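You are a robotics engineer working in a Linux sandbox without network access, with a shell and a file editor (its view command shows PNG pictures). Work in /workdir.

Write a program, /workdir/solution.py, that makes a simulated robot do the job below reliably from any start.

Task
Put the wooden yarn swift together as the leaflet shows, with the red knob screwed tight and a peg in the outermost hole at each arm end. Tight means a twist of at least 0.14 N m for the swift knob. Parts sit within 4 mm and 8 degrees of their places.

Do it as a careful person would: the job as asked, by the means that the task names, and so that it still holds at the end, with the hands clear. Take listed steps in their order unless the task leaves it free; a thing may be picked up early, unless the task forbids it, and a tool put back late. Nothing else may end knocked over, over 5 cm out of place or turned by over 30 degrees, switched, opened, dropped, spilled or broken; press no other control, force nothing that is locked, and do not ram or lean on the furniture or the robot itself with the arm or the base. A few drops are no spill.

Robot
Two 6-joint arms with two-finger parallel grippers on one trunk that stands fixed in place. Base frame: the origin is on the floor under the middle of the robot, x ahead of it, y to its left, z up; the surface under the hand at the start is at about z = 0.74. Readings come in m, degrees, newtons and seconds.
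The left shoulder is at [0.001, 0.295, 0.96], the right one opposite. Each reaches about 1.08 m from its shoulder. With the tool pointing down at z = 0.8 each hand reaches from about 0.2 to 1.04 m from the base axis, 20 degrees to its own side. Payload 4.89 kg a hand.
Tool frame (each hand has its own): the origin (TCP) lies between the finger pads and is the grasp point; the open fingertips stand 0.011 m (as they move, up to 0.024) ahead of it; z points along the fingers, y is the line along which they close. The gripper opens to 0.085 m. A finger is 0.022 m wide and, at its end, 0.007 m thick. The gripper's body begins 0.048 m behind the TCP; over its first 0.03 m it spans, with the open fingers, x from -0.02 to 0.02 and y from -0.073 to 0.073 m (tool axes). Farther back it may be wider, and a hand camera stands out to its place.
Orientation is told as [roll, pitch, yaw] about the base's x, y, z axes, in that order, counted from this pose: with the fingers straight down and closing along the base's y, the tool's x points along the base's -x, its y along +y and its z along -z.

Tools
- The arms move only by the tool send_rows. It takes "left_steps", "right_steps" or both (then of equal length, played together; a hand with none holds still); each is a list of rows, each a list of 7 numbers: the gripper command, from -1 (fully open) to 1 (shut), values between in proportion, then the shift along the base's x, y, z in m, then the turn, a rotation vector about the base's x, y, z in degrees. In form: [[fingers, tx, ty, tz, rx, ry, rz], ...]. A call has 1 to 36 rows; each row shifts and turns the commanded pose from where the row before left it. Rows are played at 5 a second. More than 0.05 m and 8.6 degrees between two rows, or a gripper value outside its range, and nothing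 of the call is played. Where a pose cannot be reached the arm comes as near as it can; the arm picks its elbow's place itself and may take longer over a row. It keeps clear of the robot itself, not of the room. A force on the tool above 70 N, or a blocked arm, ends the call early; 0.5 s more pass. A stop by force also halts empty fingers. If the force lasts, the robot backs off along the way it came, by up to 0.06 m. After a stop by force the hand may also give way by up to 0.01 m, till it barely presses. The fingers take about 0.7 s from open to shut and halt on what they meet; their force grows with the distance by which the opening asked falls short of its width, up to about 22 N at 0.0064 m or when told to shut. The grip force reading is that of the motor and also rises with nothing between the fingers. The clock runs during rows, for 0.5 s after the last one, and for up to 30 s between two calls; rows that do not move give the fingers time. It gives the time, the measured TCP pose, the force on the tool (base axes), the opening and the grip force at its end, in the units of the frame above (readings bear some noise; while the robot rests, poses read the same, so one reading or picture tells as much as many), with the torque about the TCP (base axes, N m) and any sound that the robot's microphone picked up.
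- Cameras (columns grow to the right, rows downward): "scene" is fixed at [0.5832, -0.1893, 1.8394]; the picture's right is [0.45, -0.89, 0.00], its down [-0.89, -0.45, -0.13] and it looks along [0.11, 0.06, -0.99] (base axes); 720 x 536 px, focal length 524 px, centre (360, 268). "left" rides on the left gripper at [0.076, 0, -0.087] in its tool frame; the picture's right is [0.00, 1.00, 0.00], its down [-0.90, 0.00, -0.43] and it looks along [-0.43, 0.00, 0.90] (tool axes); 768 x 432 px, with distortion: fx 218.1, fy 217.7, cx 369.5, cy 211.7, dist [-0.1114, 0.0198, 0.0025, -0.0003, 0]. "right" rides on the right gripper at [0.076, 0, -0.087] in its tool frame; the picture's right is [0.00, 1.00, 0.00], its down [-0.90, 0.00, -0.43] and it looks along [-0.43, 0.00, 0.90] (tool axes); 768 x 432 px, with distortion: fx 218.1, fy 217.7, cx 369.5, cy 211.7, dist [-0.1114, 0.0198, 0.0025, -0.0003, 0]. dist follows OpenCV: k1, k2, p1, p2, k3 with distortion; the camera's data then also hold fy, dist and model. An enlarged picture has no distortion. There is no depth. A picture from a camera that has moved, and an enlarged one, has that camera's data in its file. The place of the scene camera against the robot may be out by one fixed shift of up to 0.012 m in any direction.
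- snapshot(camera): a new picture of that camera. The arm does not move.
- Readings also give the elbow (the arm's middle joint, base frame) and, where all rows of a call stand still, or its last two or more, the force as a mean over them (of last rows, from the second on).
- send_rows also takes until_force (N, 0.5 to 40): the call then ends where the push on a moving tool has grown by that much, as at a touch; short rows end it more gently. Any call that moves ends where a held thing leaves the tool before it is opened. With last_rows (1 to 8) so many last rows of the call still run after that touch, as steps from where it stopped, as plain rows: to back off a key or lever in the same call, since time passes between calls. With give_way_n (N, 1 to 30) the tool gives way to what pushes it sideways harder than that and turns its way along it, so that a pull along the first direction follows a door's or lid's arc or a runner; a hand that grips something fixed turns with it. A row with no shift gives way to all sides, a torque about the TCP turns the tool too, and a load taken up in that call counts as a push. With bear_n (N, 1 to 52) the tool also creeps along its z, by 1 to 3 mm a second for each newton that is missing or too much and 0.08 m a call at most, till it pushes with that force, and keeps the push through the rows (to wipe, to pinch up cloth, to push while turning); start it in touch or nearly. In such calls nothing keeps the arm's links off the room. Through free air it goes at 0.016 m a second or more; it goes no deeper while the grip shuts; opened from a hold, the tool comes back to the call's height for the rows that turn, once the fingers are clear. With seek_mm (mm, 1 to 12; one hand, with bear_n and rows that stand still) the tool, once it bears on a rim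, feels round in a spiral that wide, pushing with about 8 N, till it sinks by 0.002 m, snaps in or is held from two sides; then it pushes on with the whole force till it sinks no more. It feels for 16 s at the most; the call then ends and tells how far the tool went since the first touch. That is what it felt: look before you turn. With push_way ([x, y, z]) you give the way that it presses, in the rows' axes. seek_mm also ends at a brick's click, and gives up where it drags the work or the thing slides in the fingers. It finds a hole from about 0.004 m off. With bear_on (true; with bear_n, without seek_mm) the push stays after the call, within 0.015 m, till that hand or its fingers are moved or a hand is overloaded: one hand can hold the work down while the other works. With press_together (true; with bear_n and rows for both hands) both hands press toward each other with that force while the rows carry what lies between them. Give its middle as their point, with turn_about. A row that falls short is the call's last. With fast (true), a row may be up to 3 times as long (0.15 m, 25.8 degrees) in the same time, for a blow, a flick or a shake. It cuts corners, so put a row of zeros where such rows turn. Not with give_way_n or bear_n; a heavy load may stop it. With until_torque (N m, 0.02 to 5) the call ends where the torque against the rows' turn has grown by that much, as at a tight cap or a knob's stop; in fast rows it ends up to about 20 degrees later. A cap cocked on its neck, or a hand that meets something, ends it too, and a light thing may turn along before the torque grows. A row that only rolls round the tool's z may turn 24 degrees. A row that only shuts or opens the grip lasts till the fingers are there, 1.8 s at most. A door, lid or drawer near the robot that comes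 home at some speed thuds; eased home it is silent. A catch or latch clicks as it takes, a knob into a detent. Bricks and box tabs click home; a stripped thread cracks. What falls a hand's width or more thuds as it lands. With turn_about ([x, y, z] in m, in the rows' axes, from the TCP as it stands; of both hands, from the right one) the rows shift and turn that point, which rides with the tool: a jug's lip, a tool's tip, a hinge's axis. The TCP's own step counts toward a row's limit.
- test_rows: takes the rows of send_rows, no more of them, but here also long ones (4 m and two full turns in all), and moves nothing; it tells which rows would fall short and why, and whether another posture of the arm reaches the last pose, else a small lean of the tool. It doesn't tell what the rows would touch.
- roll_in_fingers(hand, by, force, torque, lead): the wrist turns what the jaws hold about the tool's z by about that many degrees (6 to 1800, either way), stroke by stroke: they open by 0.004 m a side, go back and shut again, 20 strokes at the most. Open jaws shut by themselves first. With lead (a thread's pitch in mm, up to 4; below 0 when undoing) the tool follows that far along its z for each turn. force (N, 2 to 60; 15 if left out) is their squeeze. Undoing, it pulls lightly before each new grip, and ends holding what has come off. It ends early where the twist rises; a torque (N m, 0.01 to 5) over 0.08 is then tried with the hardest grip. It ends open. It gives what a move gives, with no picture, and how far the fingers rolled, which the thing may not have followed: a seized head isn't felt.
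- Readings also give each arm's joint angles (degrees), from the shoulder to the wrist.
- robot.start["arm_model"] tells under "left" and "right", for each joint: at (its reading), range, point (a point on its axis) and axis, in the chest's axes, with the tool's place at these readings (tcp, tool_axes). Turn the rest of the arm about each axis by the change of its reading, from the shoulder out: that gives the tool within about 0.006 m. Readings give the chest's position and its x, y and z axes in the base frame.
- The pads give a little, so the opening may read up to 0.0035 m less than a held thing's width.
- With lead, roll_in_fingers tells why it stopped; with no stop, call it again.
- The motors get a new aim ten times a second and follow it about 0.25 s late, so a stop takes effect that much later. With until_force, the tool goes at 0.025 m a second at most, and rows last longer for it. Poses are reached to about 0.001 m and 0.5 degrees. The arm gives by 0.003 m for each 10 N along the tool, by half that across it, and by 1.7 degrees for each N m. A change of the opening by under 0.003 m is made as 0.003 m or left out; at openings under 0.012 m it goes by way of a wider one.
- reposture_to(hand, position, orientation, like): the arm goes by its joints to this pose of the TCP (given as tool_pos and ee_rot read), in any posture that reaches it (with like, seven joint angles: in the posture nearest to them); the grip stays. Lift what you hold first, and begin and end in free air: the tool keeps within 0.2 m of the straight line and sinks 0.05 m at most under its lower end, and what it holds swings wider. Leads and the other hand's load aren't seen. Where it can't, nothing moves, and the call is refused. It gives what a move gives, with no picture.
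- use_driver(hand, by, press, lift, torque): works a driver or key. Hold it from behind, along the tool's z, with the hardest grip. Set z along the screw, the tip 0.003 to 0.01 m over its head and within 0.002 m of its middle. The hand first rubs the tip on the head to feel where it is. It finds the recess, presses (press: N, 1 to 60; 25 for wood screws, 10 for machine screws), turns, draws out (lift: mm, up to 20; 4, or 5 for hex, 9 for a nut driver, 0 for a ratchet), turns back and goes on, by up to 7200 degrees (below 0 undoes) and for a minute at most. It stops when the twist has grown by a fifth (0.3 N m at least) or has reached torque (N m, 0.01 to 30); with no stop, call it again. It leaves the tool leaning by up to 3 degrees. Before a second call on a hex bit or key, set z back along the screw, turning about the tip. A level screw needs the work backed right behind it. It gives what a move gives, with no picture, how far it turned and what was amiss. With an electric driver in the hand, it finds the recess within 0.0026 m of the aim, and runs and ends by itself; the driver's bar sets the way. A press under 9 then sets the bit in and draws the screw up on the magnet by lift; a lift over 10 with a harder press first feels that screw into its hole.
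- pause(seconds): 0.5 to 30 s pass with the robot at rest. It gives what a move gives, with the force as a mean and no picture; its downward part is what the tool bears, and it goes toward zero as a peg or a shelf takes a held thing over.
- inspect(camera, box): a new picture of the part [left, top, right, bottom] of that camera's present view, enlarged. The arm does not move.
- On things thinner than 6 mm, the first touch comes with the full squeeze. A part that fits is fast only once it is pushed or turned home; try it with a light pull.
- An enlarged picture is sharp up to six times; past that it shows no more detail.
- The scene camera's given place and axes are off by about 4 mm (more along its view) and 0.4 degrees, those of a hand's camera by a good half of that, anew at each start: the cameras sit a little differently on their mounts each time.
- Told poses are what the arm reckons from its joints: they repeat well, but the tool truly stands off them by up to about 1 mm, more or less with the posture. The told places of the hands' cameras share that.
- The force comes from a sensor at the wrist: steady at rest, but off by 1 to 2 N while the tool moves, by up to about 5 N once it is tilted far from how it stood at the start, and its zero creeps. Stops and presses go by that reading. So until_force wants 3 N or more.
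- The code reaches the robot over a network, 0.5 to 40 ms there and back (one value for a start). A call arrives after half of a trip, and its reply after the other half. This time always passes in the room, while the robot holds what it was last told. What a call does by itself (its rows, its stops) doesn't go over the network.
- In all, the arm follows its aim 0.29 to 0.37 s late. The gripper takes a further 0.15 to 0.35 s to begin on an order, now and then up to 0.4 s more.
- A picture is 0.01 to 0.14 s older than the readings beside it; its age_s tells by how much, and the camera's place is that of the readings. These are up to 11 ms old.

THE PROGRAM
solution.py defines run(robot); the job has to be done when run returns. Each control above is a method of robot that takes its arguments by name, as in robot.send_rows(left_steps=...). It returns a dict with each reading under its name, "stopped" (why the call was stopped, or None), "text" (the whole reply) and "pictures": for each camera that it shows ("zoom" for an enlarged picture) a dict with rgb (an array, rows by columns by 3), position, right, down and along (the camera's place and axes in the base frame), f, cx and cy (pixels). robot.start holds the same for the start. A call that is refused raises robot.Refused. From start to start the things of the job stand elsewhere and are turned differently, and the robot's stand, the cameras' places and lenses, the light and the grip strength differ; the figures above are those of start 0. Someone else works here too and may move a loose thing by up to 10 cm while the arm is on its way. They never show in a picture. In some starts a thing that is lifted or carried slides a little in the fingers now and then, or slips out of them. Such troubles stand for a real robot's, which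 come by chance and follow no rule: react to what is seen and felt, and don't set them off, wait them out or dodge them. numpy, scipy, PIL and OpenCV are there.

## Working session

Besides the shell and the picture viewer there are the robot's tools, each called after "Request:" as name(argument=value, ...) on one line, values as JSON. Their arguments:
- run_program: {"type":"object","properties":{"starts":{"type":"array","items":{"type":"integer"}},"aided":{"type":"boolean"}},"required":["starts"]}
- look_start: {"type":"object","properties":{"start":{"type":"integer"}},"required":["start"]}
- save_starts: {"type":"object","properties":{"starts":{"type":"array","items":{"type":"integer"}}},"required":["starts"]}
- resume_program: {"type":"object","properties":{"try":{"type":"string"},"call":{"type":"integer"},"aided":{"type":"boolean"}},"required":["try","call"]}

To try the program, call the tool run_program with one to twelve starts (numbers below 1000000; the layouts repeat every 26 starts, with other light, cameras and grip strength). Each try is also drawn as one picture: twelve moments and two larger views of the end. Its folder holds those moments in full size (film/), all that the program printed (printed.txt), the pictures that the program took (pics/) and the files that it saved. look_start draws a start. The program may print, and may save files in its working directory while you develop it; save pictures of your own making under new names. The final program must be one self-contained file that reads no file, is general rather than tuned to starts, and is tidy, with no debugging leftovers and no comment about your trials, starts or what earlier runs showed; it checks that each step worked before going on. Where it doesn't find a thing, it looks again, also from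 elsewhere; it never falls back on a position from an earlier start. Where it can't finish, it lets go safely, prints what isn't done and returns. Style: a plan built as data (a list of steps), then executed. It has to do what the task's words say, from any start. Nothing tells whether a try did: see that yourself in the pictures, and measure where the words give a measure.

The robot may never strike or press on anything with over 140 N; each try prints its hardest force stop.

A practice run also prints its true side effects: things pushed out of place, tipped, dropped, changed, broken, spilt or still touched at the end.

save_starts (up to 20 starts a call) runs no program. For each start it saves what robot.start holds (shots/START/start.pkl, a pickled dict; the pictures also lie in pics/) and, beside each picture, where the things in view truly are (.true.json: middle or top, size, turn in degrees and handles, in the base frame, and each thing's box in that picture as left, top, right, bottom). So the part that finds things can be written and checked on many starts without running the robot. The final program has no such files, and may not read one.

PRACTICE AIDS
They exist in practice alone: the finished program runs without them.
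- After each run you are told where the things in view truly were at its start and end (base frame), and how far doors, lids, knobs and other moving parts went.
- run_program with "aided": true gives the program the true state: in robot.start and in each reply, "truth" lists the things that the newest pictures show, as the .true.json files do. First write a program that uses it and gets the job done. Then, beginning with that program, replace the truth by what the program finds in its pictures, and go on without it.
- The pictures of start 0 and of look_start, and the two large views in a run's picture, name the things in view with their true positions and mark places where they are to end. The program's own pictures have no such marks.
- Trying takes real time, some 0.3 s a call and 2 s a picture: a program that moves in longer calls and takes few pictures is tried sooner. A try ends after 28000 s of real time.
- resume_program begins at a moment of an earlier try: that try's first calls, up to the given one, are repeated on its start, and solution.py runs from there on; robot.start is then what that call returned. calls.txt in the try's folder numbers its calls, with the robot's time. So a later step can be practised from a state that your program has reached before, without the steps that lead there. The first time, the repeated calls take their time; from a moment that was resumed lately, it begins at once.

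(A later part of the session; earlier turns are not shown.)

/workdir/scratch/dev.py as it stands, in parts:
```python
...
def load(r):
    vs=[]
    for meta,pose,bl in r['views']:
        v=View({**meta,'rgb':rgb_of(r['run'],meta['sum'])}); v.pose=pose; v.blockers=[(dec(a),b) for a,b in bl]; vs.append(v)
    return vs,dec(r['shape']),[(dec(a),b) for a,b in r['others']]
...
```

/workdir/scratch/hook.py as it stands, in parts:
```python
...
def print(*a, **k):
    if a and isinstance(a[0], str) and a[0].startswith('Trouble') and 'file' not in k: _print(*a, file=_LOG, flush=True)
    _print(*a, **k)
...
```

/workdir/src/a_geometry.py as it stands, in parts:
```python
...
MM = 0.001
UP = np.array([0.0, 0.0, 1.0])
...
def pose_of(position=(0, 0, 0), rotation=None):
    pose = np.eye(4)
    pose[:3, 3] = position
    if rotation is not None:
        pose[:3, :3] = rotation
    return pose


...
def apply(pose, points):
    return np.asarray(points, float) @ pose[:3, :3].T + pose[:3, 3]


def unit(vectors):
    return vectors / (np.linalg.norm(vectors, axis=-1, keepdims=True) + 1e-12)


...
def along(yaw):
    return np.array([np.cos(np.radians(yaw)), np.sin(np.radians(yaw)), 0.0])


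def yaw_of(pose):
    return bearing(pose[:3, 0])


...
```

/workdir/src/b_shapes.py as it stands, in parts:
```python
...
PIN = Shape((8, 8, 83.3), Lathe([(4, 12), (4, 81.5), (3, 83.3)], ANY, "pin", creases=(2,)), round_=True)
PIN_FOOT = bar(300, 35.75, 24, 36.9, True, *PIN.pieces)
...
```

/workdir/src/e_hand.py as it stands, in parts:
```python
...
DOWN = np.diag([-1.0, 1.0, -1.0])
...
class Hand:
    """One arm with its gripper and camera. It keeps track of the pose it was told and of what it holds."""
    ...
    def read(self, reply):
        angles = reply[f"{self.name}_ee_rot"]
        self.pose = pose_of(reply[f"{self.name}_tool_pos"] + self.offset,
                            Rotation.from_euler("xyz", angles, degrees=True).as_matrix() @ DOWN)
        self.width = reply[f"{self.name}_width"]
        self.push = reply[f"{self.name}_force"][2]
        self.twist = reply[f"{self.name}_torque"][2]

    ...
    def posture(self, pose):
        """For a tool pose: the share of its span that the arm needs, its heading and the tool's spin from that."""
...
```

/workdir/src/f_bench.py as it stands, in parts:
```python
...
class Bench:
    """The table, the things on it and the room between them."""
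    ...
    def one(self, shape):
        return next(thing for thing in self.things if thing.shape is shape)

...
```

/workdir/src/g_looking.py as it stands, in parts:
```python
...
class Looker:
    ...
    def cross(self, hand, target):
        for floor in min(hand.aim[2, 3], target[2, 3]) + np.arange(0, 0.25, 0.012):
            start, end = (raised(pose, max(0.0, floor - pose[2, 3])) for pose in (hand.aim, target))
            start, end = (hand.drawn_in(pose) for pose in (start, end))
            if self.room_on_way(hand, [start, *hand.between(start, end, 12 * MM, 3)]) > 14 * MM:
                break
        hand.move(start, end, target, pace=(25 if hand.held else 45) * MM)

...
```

```bash
cd /workdir; mkdir -p backups; cp -r src backups/src_040; cat runs/040_start7/printed.txt; grep -n "==\|Trouble\|GRIP\|STOP\|stopped\|blocked" runs/040_start7/log.txt | cut -c1-260 | head -60; python - <<'E'
import pickle,numpy as np
s=pickle.load(open('/workdir/runs/040_start7/start.pkl','rb'))
np.set_printoptions(precision=4,suppress=True)
for k,v in s['arm_model']['left'].items(): print(k,np.array(v))
E
```

```text
Trouble: the left hand did not get where it was sent (stopped in row 22 (left hand): the arm was blocked (forearm on something outside); the commanded pose is now the measured one)
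== RECOVER call 60 t 134.3
Trouble: the left hand did not get where it was sent (stopped in row 22 (left hand): the arm was blocked (forearm on something outside); the commanded pose is now the measured one)
== RECOVER call 91 t 202.1
Trouble: the left hand did not get where it was sent (stopped in row 22 (left hand): the arm was blocked (forearm on something outside); the commanded pose is now the measured one)
== RECOVER call 121 t 268.5
Trouble: the left hand did not get where it was sent (stopped in row 24 (left hand): the arm was blocked (forearm on something outside); the commanded pose is now the measured one)
== RECOVER call 153 t 337.6
Trouble: the left hand did not get where it was sent (stopped in row 24 (left hand): the arm was blocked (forearm on something outside); the commanded pose is now the measured one)
FAILED in step 3 call 184: <run_path>.Stuck: one step kept going wrong
1:== 0 find the parts (call 0, t 0, real 0)
51:== 1 check the cameras (call 12, t 5.0, real 73)
116:== 2 gather the parts (call 38, t 75.8, real 134)
117:   GRIP 0.1s ('left', 'cross foot', 'cost', 0.0, np.float64(1.5), 'open', 50, '[877.8  49.7 766. ] yaw 87.5 sl 0.0')
118:== 3 make room (call 38, t 75.8, real 134)
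119:   GRIP 0.0s ('left', 'lower arm', 'cost', 0.0, np.float64(0.3), 'open', 44, '[621.4  44.9 766.7] yaw 90.5 sl 0.0')
135:#50 t109.0 send l 9r d[  0.   0. -12.] {'until_force': 4.0} -> [868.8 280.1 768.1] [0.1, -0.3, -19.6] w29.9 F[-0.5, 0.2, 1.0] T[-0.08, -0.11, 0.02] stopped in row 9 (left hand): the force on the tool changed by as much as was asked; the commanded pose now 
140:   GRIP 0.1s ('left', 'spacer', 'cost', 4.6, np.float64(4.8), 'open', 56, '[1055.    62.8  764.2] yaw -30.0 sl 55.0')
141:   GRIP 0.1s ('left', 'spacer', 'cost', 4.6, np.float64(4.8), 'open', 56, '[1055.    62.8  764.2] yaw -30.0 sl 55.0')
149:#60 t134.3 send l 23r d[-163.  -300.4   19.6]  -> [ 887.2 -237.3  821.6] [0.1, 55.0, 129.9] w41.2 F[-0.5, 0.1, -0.9] T[-0.15, -0.18, -0.02] stopped in row 22 (left hand): the arm was blocked (forearm on something outside); the commanded pose is now the mea
150:Trouble: the left hand did not get where it was sent (stopped in row 22 (left hand): the arm was blocked (forearm on something outside); the commanded pose is now the measured one)
151:== RECOVER call 60 t 134.3
163:#66 t147.5 send l 9r d[  0.   0. -12.] {'until_force': 4.0} -> [1048.8   63.6  764.5] [0.3, 54.9, 150.3] w41.2 F[-0.3, -0.2, -0.3] T[-0.14, -0.25, -0.01] stopped in row 8 (left hand): the force on the tool changed by as much as was asked; the commanded pos
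210:   GRIP 0.1s ('left', 'spacer', 'cost', 4.6, np.float64(3.6), 'open', 56, '[1049.1   63.5  764.2] yaw -30.0 sl 55.0')
211:   GRIP 0.2s ('left', 'spacer', 'cost', 4.6, np.float64(3.6), 'open', 56, '[1049.1   63.5  764.2] yaw -30.0 sl 55.0')
221:#91 t202.1 send l 23r d[-163.2 -300.3   20. ]  -> [ 884.9 -236.3  822.5] [-0.4, 55.3, 129.9] w41.2 F[-0.8, 0.0, -1.0] T[-0.16, -0.23, 0.03] stopped in row 22 (left hand): the arm was blocked (forearm on something outside); the commanded pose is now the mea
222:Trouble: the left hand did not get where it was sent (stopped in row 22 (left hand): the arm was blocked (forearm on something outside); the commanded pose is now the measured one)
223:== RECOVER call 91 t 202.1
234:#97 t215.3 send l 9r d[  0.   0. -12.] {'until_force': 4.0} -> [1049.4   62.9  765. ] [-0.2, 55.1, 149.9] w41.2 F[-0.4, 0.5, 0.0] T[-0.19, -0.22, -0.06] stopped in row 9 (left hand): the force on the tool changed by as much as was asked; the commanded pose
281:   GRIP 0.3s ('left', 'spacer', 'cost', 4.6, np.float64(3.8), 'open', 56, '[1049.8   62.9  764.2] yaw -30.0 sl 55.0')
282:   GRIP 0.3s ('left', 'spacer', 'cost', 4.6, np.float64(3.8), 'open', 56, '[1049.8   62.9  764.2] yaw -30.0 sl 55.0')
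291:#121 t268.5 send l 23r d[-163.9 -299.7   19.5]  -> [ 885.6 -237.   820.3] [0.3, 54.8, 130.3] w41.2 F[-0.9, 0.7, -1.2] T[-0.23, -0.25, -0.01] stopped in row 22 (left hand): the arm was blocked (forearm on something outside); the commanded pose is now the me
292:Trouble: the left hand did not get where it was sent (stopped in row 22 (left hand): the arm was blocked (forearm on something outside); the commanded pose is now the measured one)
293:== RECOVER call 121 t 268.5
305:#128 t283.2 send l 9r d[  0.   0. -12.] {'until_force': 4.0} -> [1051.    62.8  764.7] [0.2, 55.1, 150.2] w41.2 F[-0.7, 0.8, -0.3] T[-0.2, -0.22, -0.08] stopped in row 9 (left hand): the force on the tool changed by as much as was asked; the commanded pose
352:   GRIP 0.1s ('left', 'spacer', 'cost', 4.6, np.float64(4.2), 'open', 56, '[1052.    62.8  764.2] yaw -30.0 sl 55.0')
353:   GRIP 0.1s ('left', 'spacer', 'cost', 4.6, np.float64(4.2), 'open', 56, '[1052.    62.8  764.2] yaw -30.0 sl 55.0')
363:#153 t337.6 send l 24r d[-165.8 -299.7   19.8]  -> [ 891.4 -236.7  829.4] [-0.1, 56.6, 130.3] w41.2 F[-1.0, 0.9, -1.8] T[-0.3, -0.3, -0.01] stopped in row 24 (left hand): the arm was blocked (forearm on something outside); the commanded pose is now the mea
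364:Trouble: the left hand did not get where it was sent (stopped in row 24 (left hand): the arm was blocked (forearm on something outside); the commanded pose is now the measured one)
365:== RECOVER call 153 t 337.6
377:#160 t352.0 send l 9r d[  0.   0. -12.] {'until_force': 4.0} -> [1052.    62.8  765.1] [-0.2, 55.1, 149.9] w41.2 F[-0.9, 0.7, 0.2] T[-0.22, -0.21, -0.07] stopped in row 9 (left hand): the force on the tool changed by as much as was asked; the commanded pos
424:   GRIP 0.1s ('left', 'spacer', 'cost', 4.6, np.float64(4.5), 'open', 56, '[1053.2   62.   764.2] yaw -30.0 sl 55.0')
425:   GRIP 0.1s ('left', 'spacer', 'cost', 4.6, np.float64(4.5), 'open', 56, '[1053.2   62.   764.2] yaw -30.0 sl 55.0')
434:#184 t405.2 send l 24r d[-167.  -299.1   20. ]  -> [ 889.2 -238.4  828.5] [-1.1, 56.7, 129.2] w41.2 F[-1.7, 0.5, -1.3] T[-0.23, -0.3, 0.04] stopped in row 24 (left hand): the arm was blocked (forearm on something outside); the commanded pose is now the mea
435:Trouble: the left hand did not get where it was sent (stopped in row 24 (left hand): the arm was blocked (forearm on something outside); the commanded pose is now the measured one)
at [ 13.7    6.33   0.   100.61 106.97  89.98  13.72]
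range [[-170.  170.]
 [ -95.  112.]
 [   0.    0.]
 [   2.  164.]
 [ -66.  273.]
 [-170.  170.]
 [-175.  175.]]
point [[0.06   0.42   0.    ]
 [0.0273 0.2859 0.    ]
 [0.0273 0.2859 0.    ]
 [0.1039 0.4021 0.4224]
 [0.4682 0.3133 0.3082]
 [0.4381 0.1899 0.3082]
 [0.5353 0.1661 0.2082]]
axis [[ 0.      0.     -1.    ]
 [ 0.2369  0.9715  0.    ]
 [ 0.      0.      0.    ]
 [ 0.2369  0.9715  0.    ]
 [-0.2369 -0.9715  0.    ]
 [ 0.9715 -0.2369  0.0005]
 [-0.0004  0.0005  1.    ]]
slides [False False False False False False False]
tcp [0.5353 0.1661 0.0662]
tool_axes [[-1.     -0.0003 -0.0004]
 [-0.0003  1.     -0.0005]
 [ 0.0004 -0.0005 -1.    ]]
```

```bash
cd /workdir; grep -h "HOLD False" runs/039_*/log.txt runs/040_*/log.txt | wc -l; grep -h "HOLD True" runs/039_*/log.txt runs/040_*/log.txt | wc -l; cat > scratch/t16.py <<'E'
exec(open('/workdir/scratch/dev.py').read())
run='/workdir/runs/040_start7'
class R: start=pickle.load(open(run+'/start.pkl','rb'))
h=Hand(R,'left'); st=pickle.load(open(run+'/staterec60.pkl','rb')); b=Bench()
for t,d in zip(b.things,st['things']): t.__dict__.update(d)
for t in b.things: print(t.name, t.pose[:3,3]*1000, round(yaw_of(t.pose)))
for p,r in (([887.2,-237.3,821.6],[0.1,55,129.9]),([884.9,-236.3,822.5],[-0.4,55.3,129.9]),([891.4,-236.7,829.4],[-0.1,56.6,130.3]),([889.2,-238.4,828.5],[-1.1,56.7,129.2])):
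    pose=pose_of(np.array(p)*MM,Rotation.from_euler('xyz',r,degrees=True).as_matrix()@DOWN)
    centre = pose[:3, 3] - h.length * pose[:3, 2] - h.base
    heading=h.posture(pose)[1]; across=along(heading+90); outward=unit(np.cross(pose[:3,2],across)); joint=centre-h.sideways*across-h.wrist*outward
    pin=apply(b.one(PIN_FOOT).pose,UP*PIN.height)-h.base
    d=pin-joint
    print('joint',(joint+h.base)*1000,'pin rel (out, across, up)',np.array([d@along(heading),d@across,d[2]])*1000,'dist',np.linalg.norm(d)*1000,h.posture(pose), h.sideways)
E
python scratch/t16.py
```

```text
0
285
rack [ 849.5  -479.04  740.  ] 11
lower arm [835.46 292.02 740.36] -20
upper arm [ 709.63 -389.67  740.  ] 91
cross foot [876.12  11.74 740.  ] 87
pin foot [786.12  72.96 740.  ] 99
knob [680.97 118.62 740.  ] 0
spacer [1061.29   56.79  740.  ] 150
leaflet [ 982.12 -241.1   740.78] -6
washer [ 812.64 -445.7   754.  ] 11
washer [ 828.52 -524.1   754.  ] 11
peg [ 865.97 -399.18  746.  ] 11
peg [ 875.9  -448.19  746.  ] 11
peg [ 885.82 -497.19  746.  ] 11
peg [ 895.75 -546.2   746.  ] 11
joint [766.78  62.   880.91] pin rel (out, across, up) [ 12.29  18.51 -57.61] dist 61.7434908021185 (np.float64(0.9747135817900286), np.float64(-26.869497846911422), np.float64(166.1608472487392)) -0.13397025999999998
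joint [763.28  61.9  880.28] pin rel (out, across, up) [ 15.33  20.22 -56.98] dist 62.37471870004607 (np.float64(0.9710461968541231), np.float64(-26.99126811409448), np.float64(166.3779303879357)) -0.13397025999999998
joint [768.7   62.97 881.3 ] pin rel (out, across, up) [ 11.06  16.76 -58.  ] dist 61.37808706189952 (np.float64(0.976211567647877), np.float64(-26.74466877154918), np.float64(166.88325261931138)) -0.13397025999999998
joint [766.75  61.11 879.86] pin rel (out, across, up) [ 11.9   19.33 -56.56] dist 60.94215827116277 (np.float64(0.9753026207238562), np.float64(-26.928266922254007), np.float64(166.43383403354497)) -0.13397025999999998
```

```bash
cd /workdir; ls shots/0 shots/0/pics; python - <<'E'
import json,glob
f=glob.glob('/workdir/shots/0/**/*scene*.true.json',recursive=True)[0]
d=json.load(open(f)); 
for t in (d if isinstance(d,list) else d.get('things',d)): print(t)
E
ls scratch; nproc; df -h /workdir | tail -1; du -sh runs
```

```text
shots/0:
pics
start.pkl

shots/0/pics:
000_left.json
000_left.png
000_right.json
000_right.png
000_scene.json
000_scene.png
a.png
a.txt
b.png
b.txt
bundle.py
bundle2.py
c.png
common.py
dev.py
e1.py
e2.py
e3.py
ed.py
hook.py
l.sh
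lib0.py
m.py
m0.png
m1.png
m2.png
mont.py
o1.txt
o2.txt
orth.py
orth2.py
t1.py
t10.py
t11.py
t12.py
t13.py
t14.py
t15.py
t16.py
t2.py
t3.py
t4.py
t5.py
t6.py
t7.py
t8.py
t9.py
tri.pkl
tri.py
x_dims.py
x_drag.py
x_fit.py
x_knob.py
x_knob2.py
x_peg.py
x_seek.py
x_settle.py
x_twist.py
2
/dev/vda        252G  3.7G   78G   5% /
2.0G	runsTraceback (most recent call last):
  File "<stdin>", line 2, in <module>
IndexError: list index out of range
```

```bash
cd /workdir; find . -name "*.true.json" | head -3; f=$(find . -name "*.true.json" | head -1); head -c 1500 $f; echo; ls runs/040_start15 | grep -v "^f[0-9]" | head -40; grep -h "Trouble" -B3 runs/040_start1[569]/log.txt runs/035_start6/log.txt | cut -c1-330
```

```text
calls.txt
film
film.png
fits.pkl
log.txt
pics
printed.txt
solution.py
start.pkl
state0.pkl
state1.pkl
state10.pkl
state11.pkl
state12.pkl
state13.pkl
state14.pkl
state15.pkl
state16.pkl
state17.pkl
state2.pkl
state3.pkl
state4.pkl
state5.pkl
state6.pkl
state7.pkl
state8.pkl
state9.pkl
staterec58.pkl
staterec98.pkl
#56 t124.1 send r 1r d[0. 0. 0.]  -> [ 874.8 -246.2  766.9] [0.0, -0.3, -40.2] w36.0 F[0.1, 0.2, 0.0] T[-0.18, -0.19, 0.0]   e55.6
#57 t125.5 send r 4r d[ 0.  0. 15.]  -> [ 874.7 -246.4  781.2] [0.0, -0.3, -40.2] w36.0 F[0.1, -0.1, -2.2] T[-0.03, -0.04, 0.0]   e55.3
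#58 t127.5 send r 11r d[-80.6 140.1  20.2]  -> [ 806.  -126.1  805.9] [0.1, -0.5, -70.2] w0.0 F[0.4, -0.3, -0.2] T[0.04, 0.05, -0.02] stopped in row 8 (right hand): the held thing left the tool; the commanded pose is now the measured one  e63.3
Trouble: the pin foot slipped out of the fingers
--
#96 t200.0 send l 1r d[0. 0. 0.]  -> [904.8 189.6 766.9] [0.1, 0.1, 80.4] w36.0 F[-1.0, 0.3, -0.6] T[-0.04, -0.08, -0.01]   e40.3
#97 t201.4 send l 4r d[ 0.  0. 15.]  -> [904.8 189.9 781.2] [0.1, 0.0, 80.4] w36.0 F[0.1, 0.2, -2.2] T[0.03, 0.0, 0.0]   e39.9
#98 t204.7 send l 36r d[-141.2 -313.7   82.9]  -> [898.9 176.6 865.4] [0.1, 0.1, 70.1] w0.0 F[-0.3, 0.3, -1.5] T[-0.04, -0.04, 0.01] stopped in row 6 (left hand): the held thing left the tool; the commanded pose is now the measured one  e35.9
Trouble: the cross foot slipped out of the fingers
--
   HOLD True [-0.3  0.5 26.7] [ 0. -0.  0.]
#47 t99.3 send r 3r d[-0.3 -0.5  0. ]  -> [ 877.  -217.2  801.7] [0.1, 0.1, 0.2] w42.0 F[0.0, -0.4, -0.2] T[0.04, 0.0, 0.03]   e51.4
#48 t101.2 send r 7r d[  0.   0. -27.] {'until_force': 4.0} -> [ 876.8 -217.9  785.7] [0.3, 0.1, 0.3] w0.0 F[-1.4, -0.8, 4.4] T[-0.07, 0.08, 0.02] stopped in row 7 (right hand): the held thing left the tool; the commanded pose is now the measured one  e52.2
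Trouble: the spacer slipped out of the fingers
--
#76 t163.8 send r 1r d[0. 0. 0.]  -> [ 898.9 -188.7  766.8] [0.1, 0.4, 22.2] w35.9 F[0.5, 0.5, 0.1] T[0.07, -0.19, 0.0]   e41.9
#77 t165.2 send r 4r d[ 0.  0. 15.]  -> [ 899.2 -188.9  781.4] [0.1, 0.4, 22.2] w35.9 F[-0.4, -0.2, -2.4] T[0.05, -0.12, -0.01]   e41.3
#78 t167.3 send r 13r d[-131.2   81.6   19.8]  -> [ 806.3 -131.5  795.8] [0.1, 0.3, -24.9] w0.0 F[0.8, -0.1, 0.4] T[-0.05, 0.08, 0.02] stopped in row 8 (right hand): the held thing left the tool; the commanded pose is now the measured one  e63.9
Trouble: the pin foot slipped out of the fingers
--
    self.check_hold()
    ~~~~~~~~~~~~~~~^^
  File "solution.py", line 861, in check_hold
    raise Trouble(f"the {lost.name} slipped out of the fingers")
<run_path>.Trouble: the peg slipped out of the fingers
```

Request:
save_starts(starts=[0])

```text
shots/0: start.pkl, 
```

```bash
cd /workdir; f=$(find . -name "*scene*.true.json" | head -1); echo $f; head -c 2500 $f; ls data | head
```

```text
obs_018_start4.pkl
survey
```

```bash
cd /workdir; ls shots/0/pics start0/pics; python - <<'E'
import pickle
s=pickle.load(open('/workdir/shots/0/start.pkl','rb')); print(s.keys())
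E
grep -l "truth" scratch/*.py runs/*/solution.py | head; cat scratch/common.py | head -30
```

```text
shots/0/pics:
000_left.json
000_left.png
000_right.json
000_right.png
000_scene.json
000_scene.png

start0/pics:
000_left.json
000_left.png
000_right.json
000_right.png
000_scene.json
000_scene.png
dict_keys(['stopped', 'text', 't', 'left_tool_pos', 'left_ee_rot', 'left_force', 'left_torque', 'left_width', 'left_finger_force', 'left_joint angles', 'left_elbow', 'right_tool_pos', 'right_ee_rot', 'right_force', 'right_torque', 'right_width', 'right_finger_force', 'right_joint angles', 'right_elbow', 'chest position', 'chest axes', 'pictures', 'arm_model'])
runs/004_start4/solution.py
import numpy as np, cv2, json, pickle
from PIL import Image, ImageDraw
def load(path):
    d=json.load(open(path.replace('.png','.json')))
    for k in ('position','right','down','along','dist'):
        if k in d: d[k]=np.array(d[k],float)
    d['rgb']=np.array(Image.open(path).convert('RGB'))
    return d
def project(p,P):
    P=np.asarray(P,float)-p['position']
    z=P@p['along']; x=P@p['right']/z; y=P@p['down']/z
    if p.get('dist') is not None:
        k1,k2,p1,p2,k3=p['dist']; r2=x*x+y*y; g=1+k1*r2+k2*r2*r2+k3*r2**3
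        x,y=x*g+2*p1*x*y+p2*(r2+2*x*x), y*g+p1*(r2+2*y*y)+2*p2*x*y
    return np.stack([p['f']*x+p['cx'],p.get('fy',p['f'])*y+p['cy']],-1)
def ray(p,uv):
    uv=np.asarray(uv,float)
    x=(uv[...,0]-p['cx'])/p['f']; y=(uv[...,1]-p['cy'])/p.get('fy',p['f'])
    if p.get('dist') is not None:
        k1,k2,p1,p2,k3=p['dist']; x0,y0=x,y
        for _ in range(20):
            r2=x*x+y*y; g=1+k1*r2+k2*r2*r2+k3*r2**3
            x,y=(x0-2*p1*x*y-p2*(r2+2*x*x))/g,(y0-p1*(r2+2*y*y)-2*p2*x*y)/g
    return x[...,None]*p['right']+y[...,None]*p['down']+p['along']
def onplane(p,uv,z):
    d=ray(p,uv); t=(z-p['position'][2])/d[...,2]
    return p['position']+t[...,None]*d
def ortho(p,z,x0,x1,y0,y1,res):
    X,Y=np.meshgrid(np.arange(x1,x0,-res),np.arange(y1,y0,-res),indexing='ij')
    uv=project(p,np.stack([X,Y,np.full_like(X,z)],-1)).astype(np.float32)
```

```bash
cd /workdir; grep -n "truth" runs/004_start4/solution.py; head -c 2500 runs/004_start4/printed.txt
```

```text
6:    print(json.dumps(s.get('truth'),default=str,indent=0))
dict_keys(['stopped', 'text', 't', 'left_tool_pos', 'left_ee_rot', 'left_force', 'left_torque', 'left_width', 'left_finger_force', 'left_joint angles', 'left_elbow', 'right_tool_pos', 'right_ee_rot', 'right_force', 'right_torque', 'right_width', 'right_finger_force', 'right_joint angles', 'right_elbow', 'chest position', 'chest axes', 'truth', 'pictures', 'arm_model'])
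[]
{'position': array([ 0.4009, -0.7248,  1.5582]), 'right': array([ 0.8906, -0.4548,  0.    ]), 'down': array([-0.3532, -0.6916, -0.63  ]), 'along': array([ 0.2865,  0.5611, -0.7766]), 'f': 1078.2, 'cx': 54.6, 'cy': 476.9, 'age_s': 0.051, 'rgb': (536, 720, 3)}
{'position': array([ 0.4009, -0.7248,  1.5582]), 'right': array([ 0.8906, -0.4548,  0.    ]), 'down': array([-0.3532, -0.6916, -0.63  ]), 'along': array([ 0.2865,  0.5611, -0.7766]), 'f': 2233.5, 'cx': -444.0, 'cy': 949.5, 'age_s': 0.034, 'rgb': (536, 720, 3)}
{'position': array([ 0.4009, -0.7248,  1.5582]), 'right': array([ 0.8906, -0.4548,  0.    ]), 'down': array([-0.3532, -0.6916, -0.63  ]), 'along': array([ 0.2865,  0.5611, -0.7766]), 'f': 2233.5, 'cx': -658.3, 'cy': 681.5, 'age_s': 0.084, 'rgb': (536, 720, 3)}
{'position': array([ 0.4009, -0.7248,  1.5582]), 'right': array([ 0.8906, -0.4548,  0.    ]), 'down': array([-0.3532, -0.6916, -0.63  ]), 'along': array([ 0.2865,  0.5611, -0.7766]), 'f': 2233.5, 'cx': -329.1, 'cy': 604.9, 'age_s': 0.057, 'rgb': (536, 720, 3)}
{'position': array([ 0.4009, -0.7248,  1.5582]), 'right': array([ 0.8906, -0.4548,  0.    ]), 'down': array([-0.3532, -0.6916, -0.63  ]), 'along': array([ 0.2865,  0.5611, -0.7766]), 'f': 2405.3, 'cx': -670.8, 'cy': 404.1, 'age_s': 0.097, 'rgb': (536, 720, 3)}
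{'position': array([ 0.4009, -0.7248,  1.5582]), 'right': array([ 0.8906, -0.4548,  0.    ]), 'down': array([-0.3532, -0.6916, -0.63  ]), 'along': array([ 0.2865,  0.5611, -0.7766]), 'f': 2100.2, 'cx': -36.0, 'cy': 296.8, 'age_s': 0.081, 'rgb': (536, 720, 3)}
{'position': array([ 0.4009, -0.7248,  1.5582]), 'right': array([ 0.8906, -0.4548,  0.    ]), 'down': array([-0.3532, -0.6916, -0.63  ]), 'along': array([ 0.2865,  0.5611, -0.7766]), 'f': 1737.2, 'cx': -116.4, 'cy': -154.8, 'age_s': 0.054, 'rgb': (536, 720, 3)}
{'position': array([ 0.4009, -0.7248,  1.5582]), 'right': array([ 0.8906, -0.4548,  0.    ]), 'down': array([-0.3532, -0.6916, -0.63  ]), 'along': array([ 0.2865,  0.5611, -0.7766]), 'f': 3474.3, 'cx': 360.0, 'cy': 941.0, 'age_s': 0.037, 'rgb': (536, 720, 3)}
dict_keys(['stopped', 'text', '5.96 time
```

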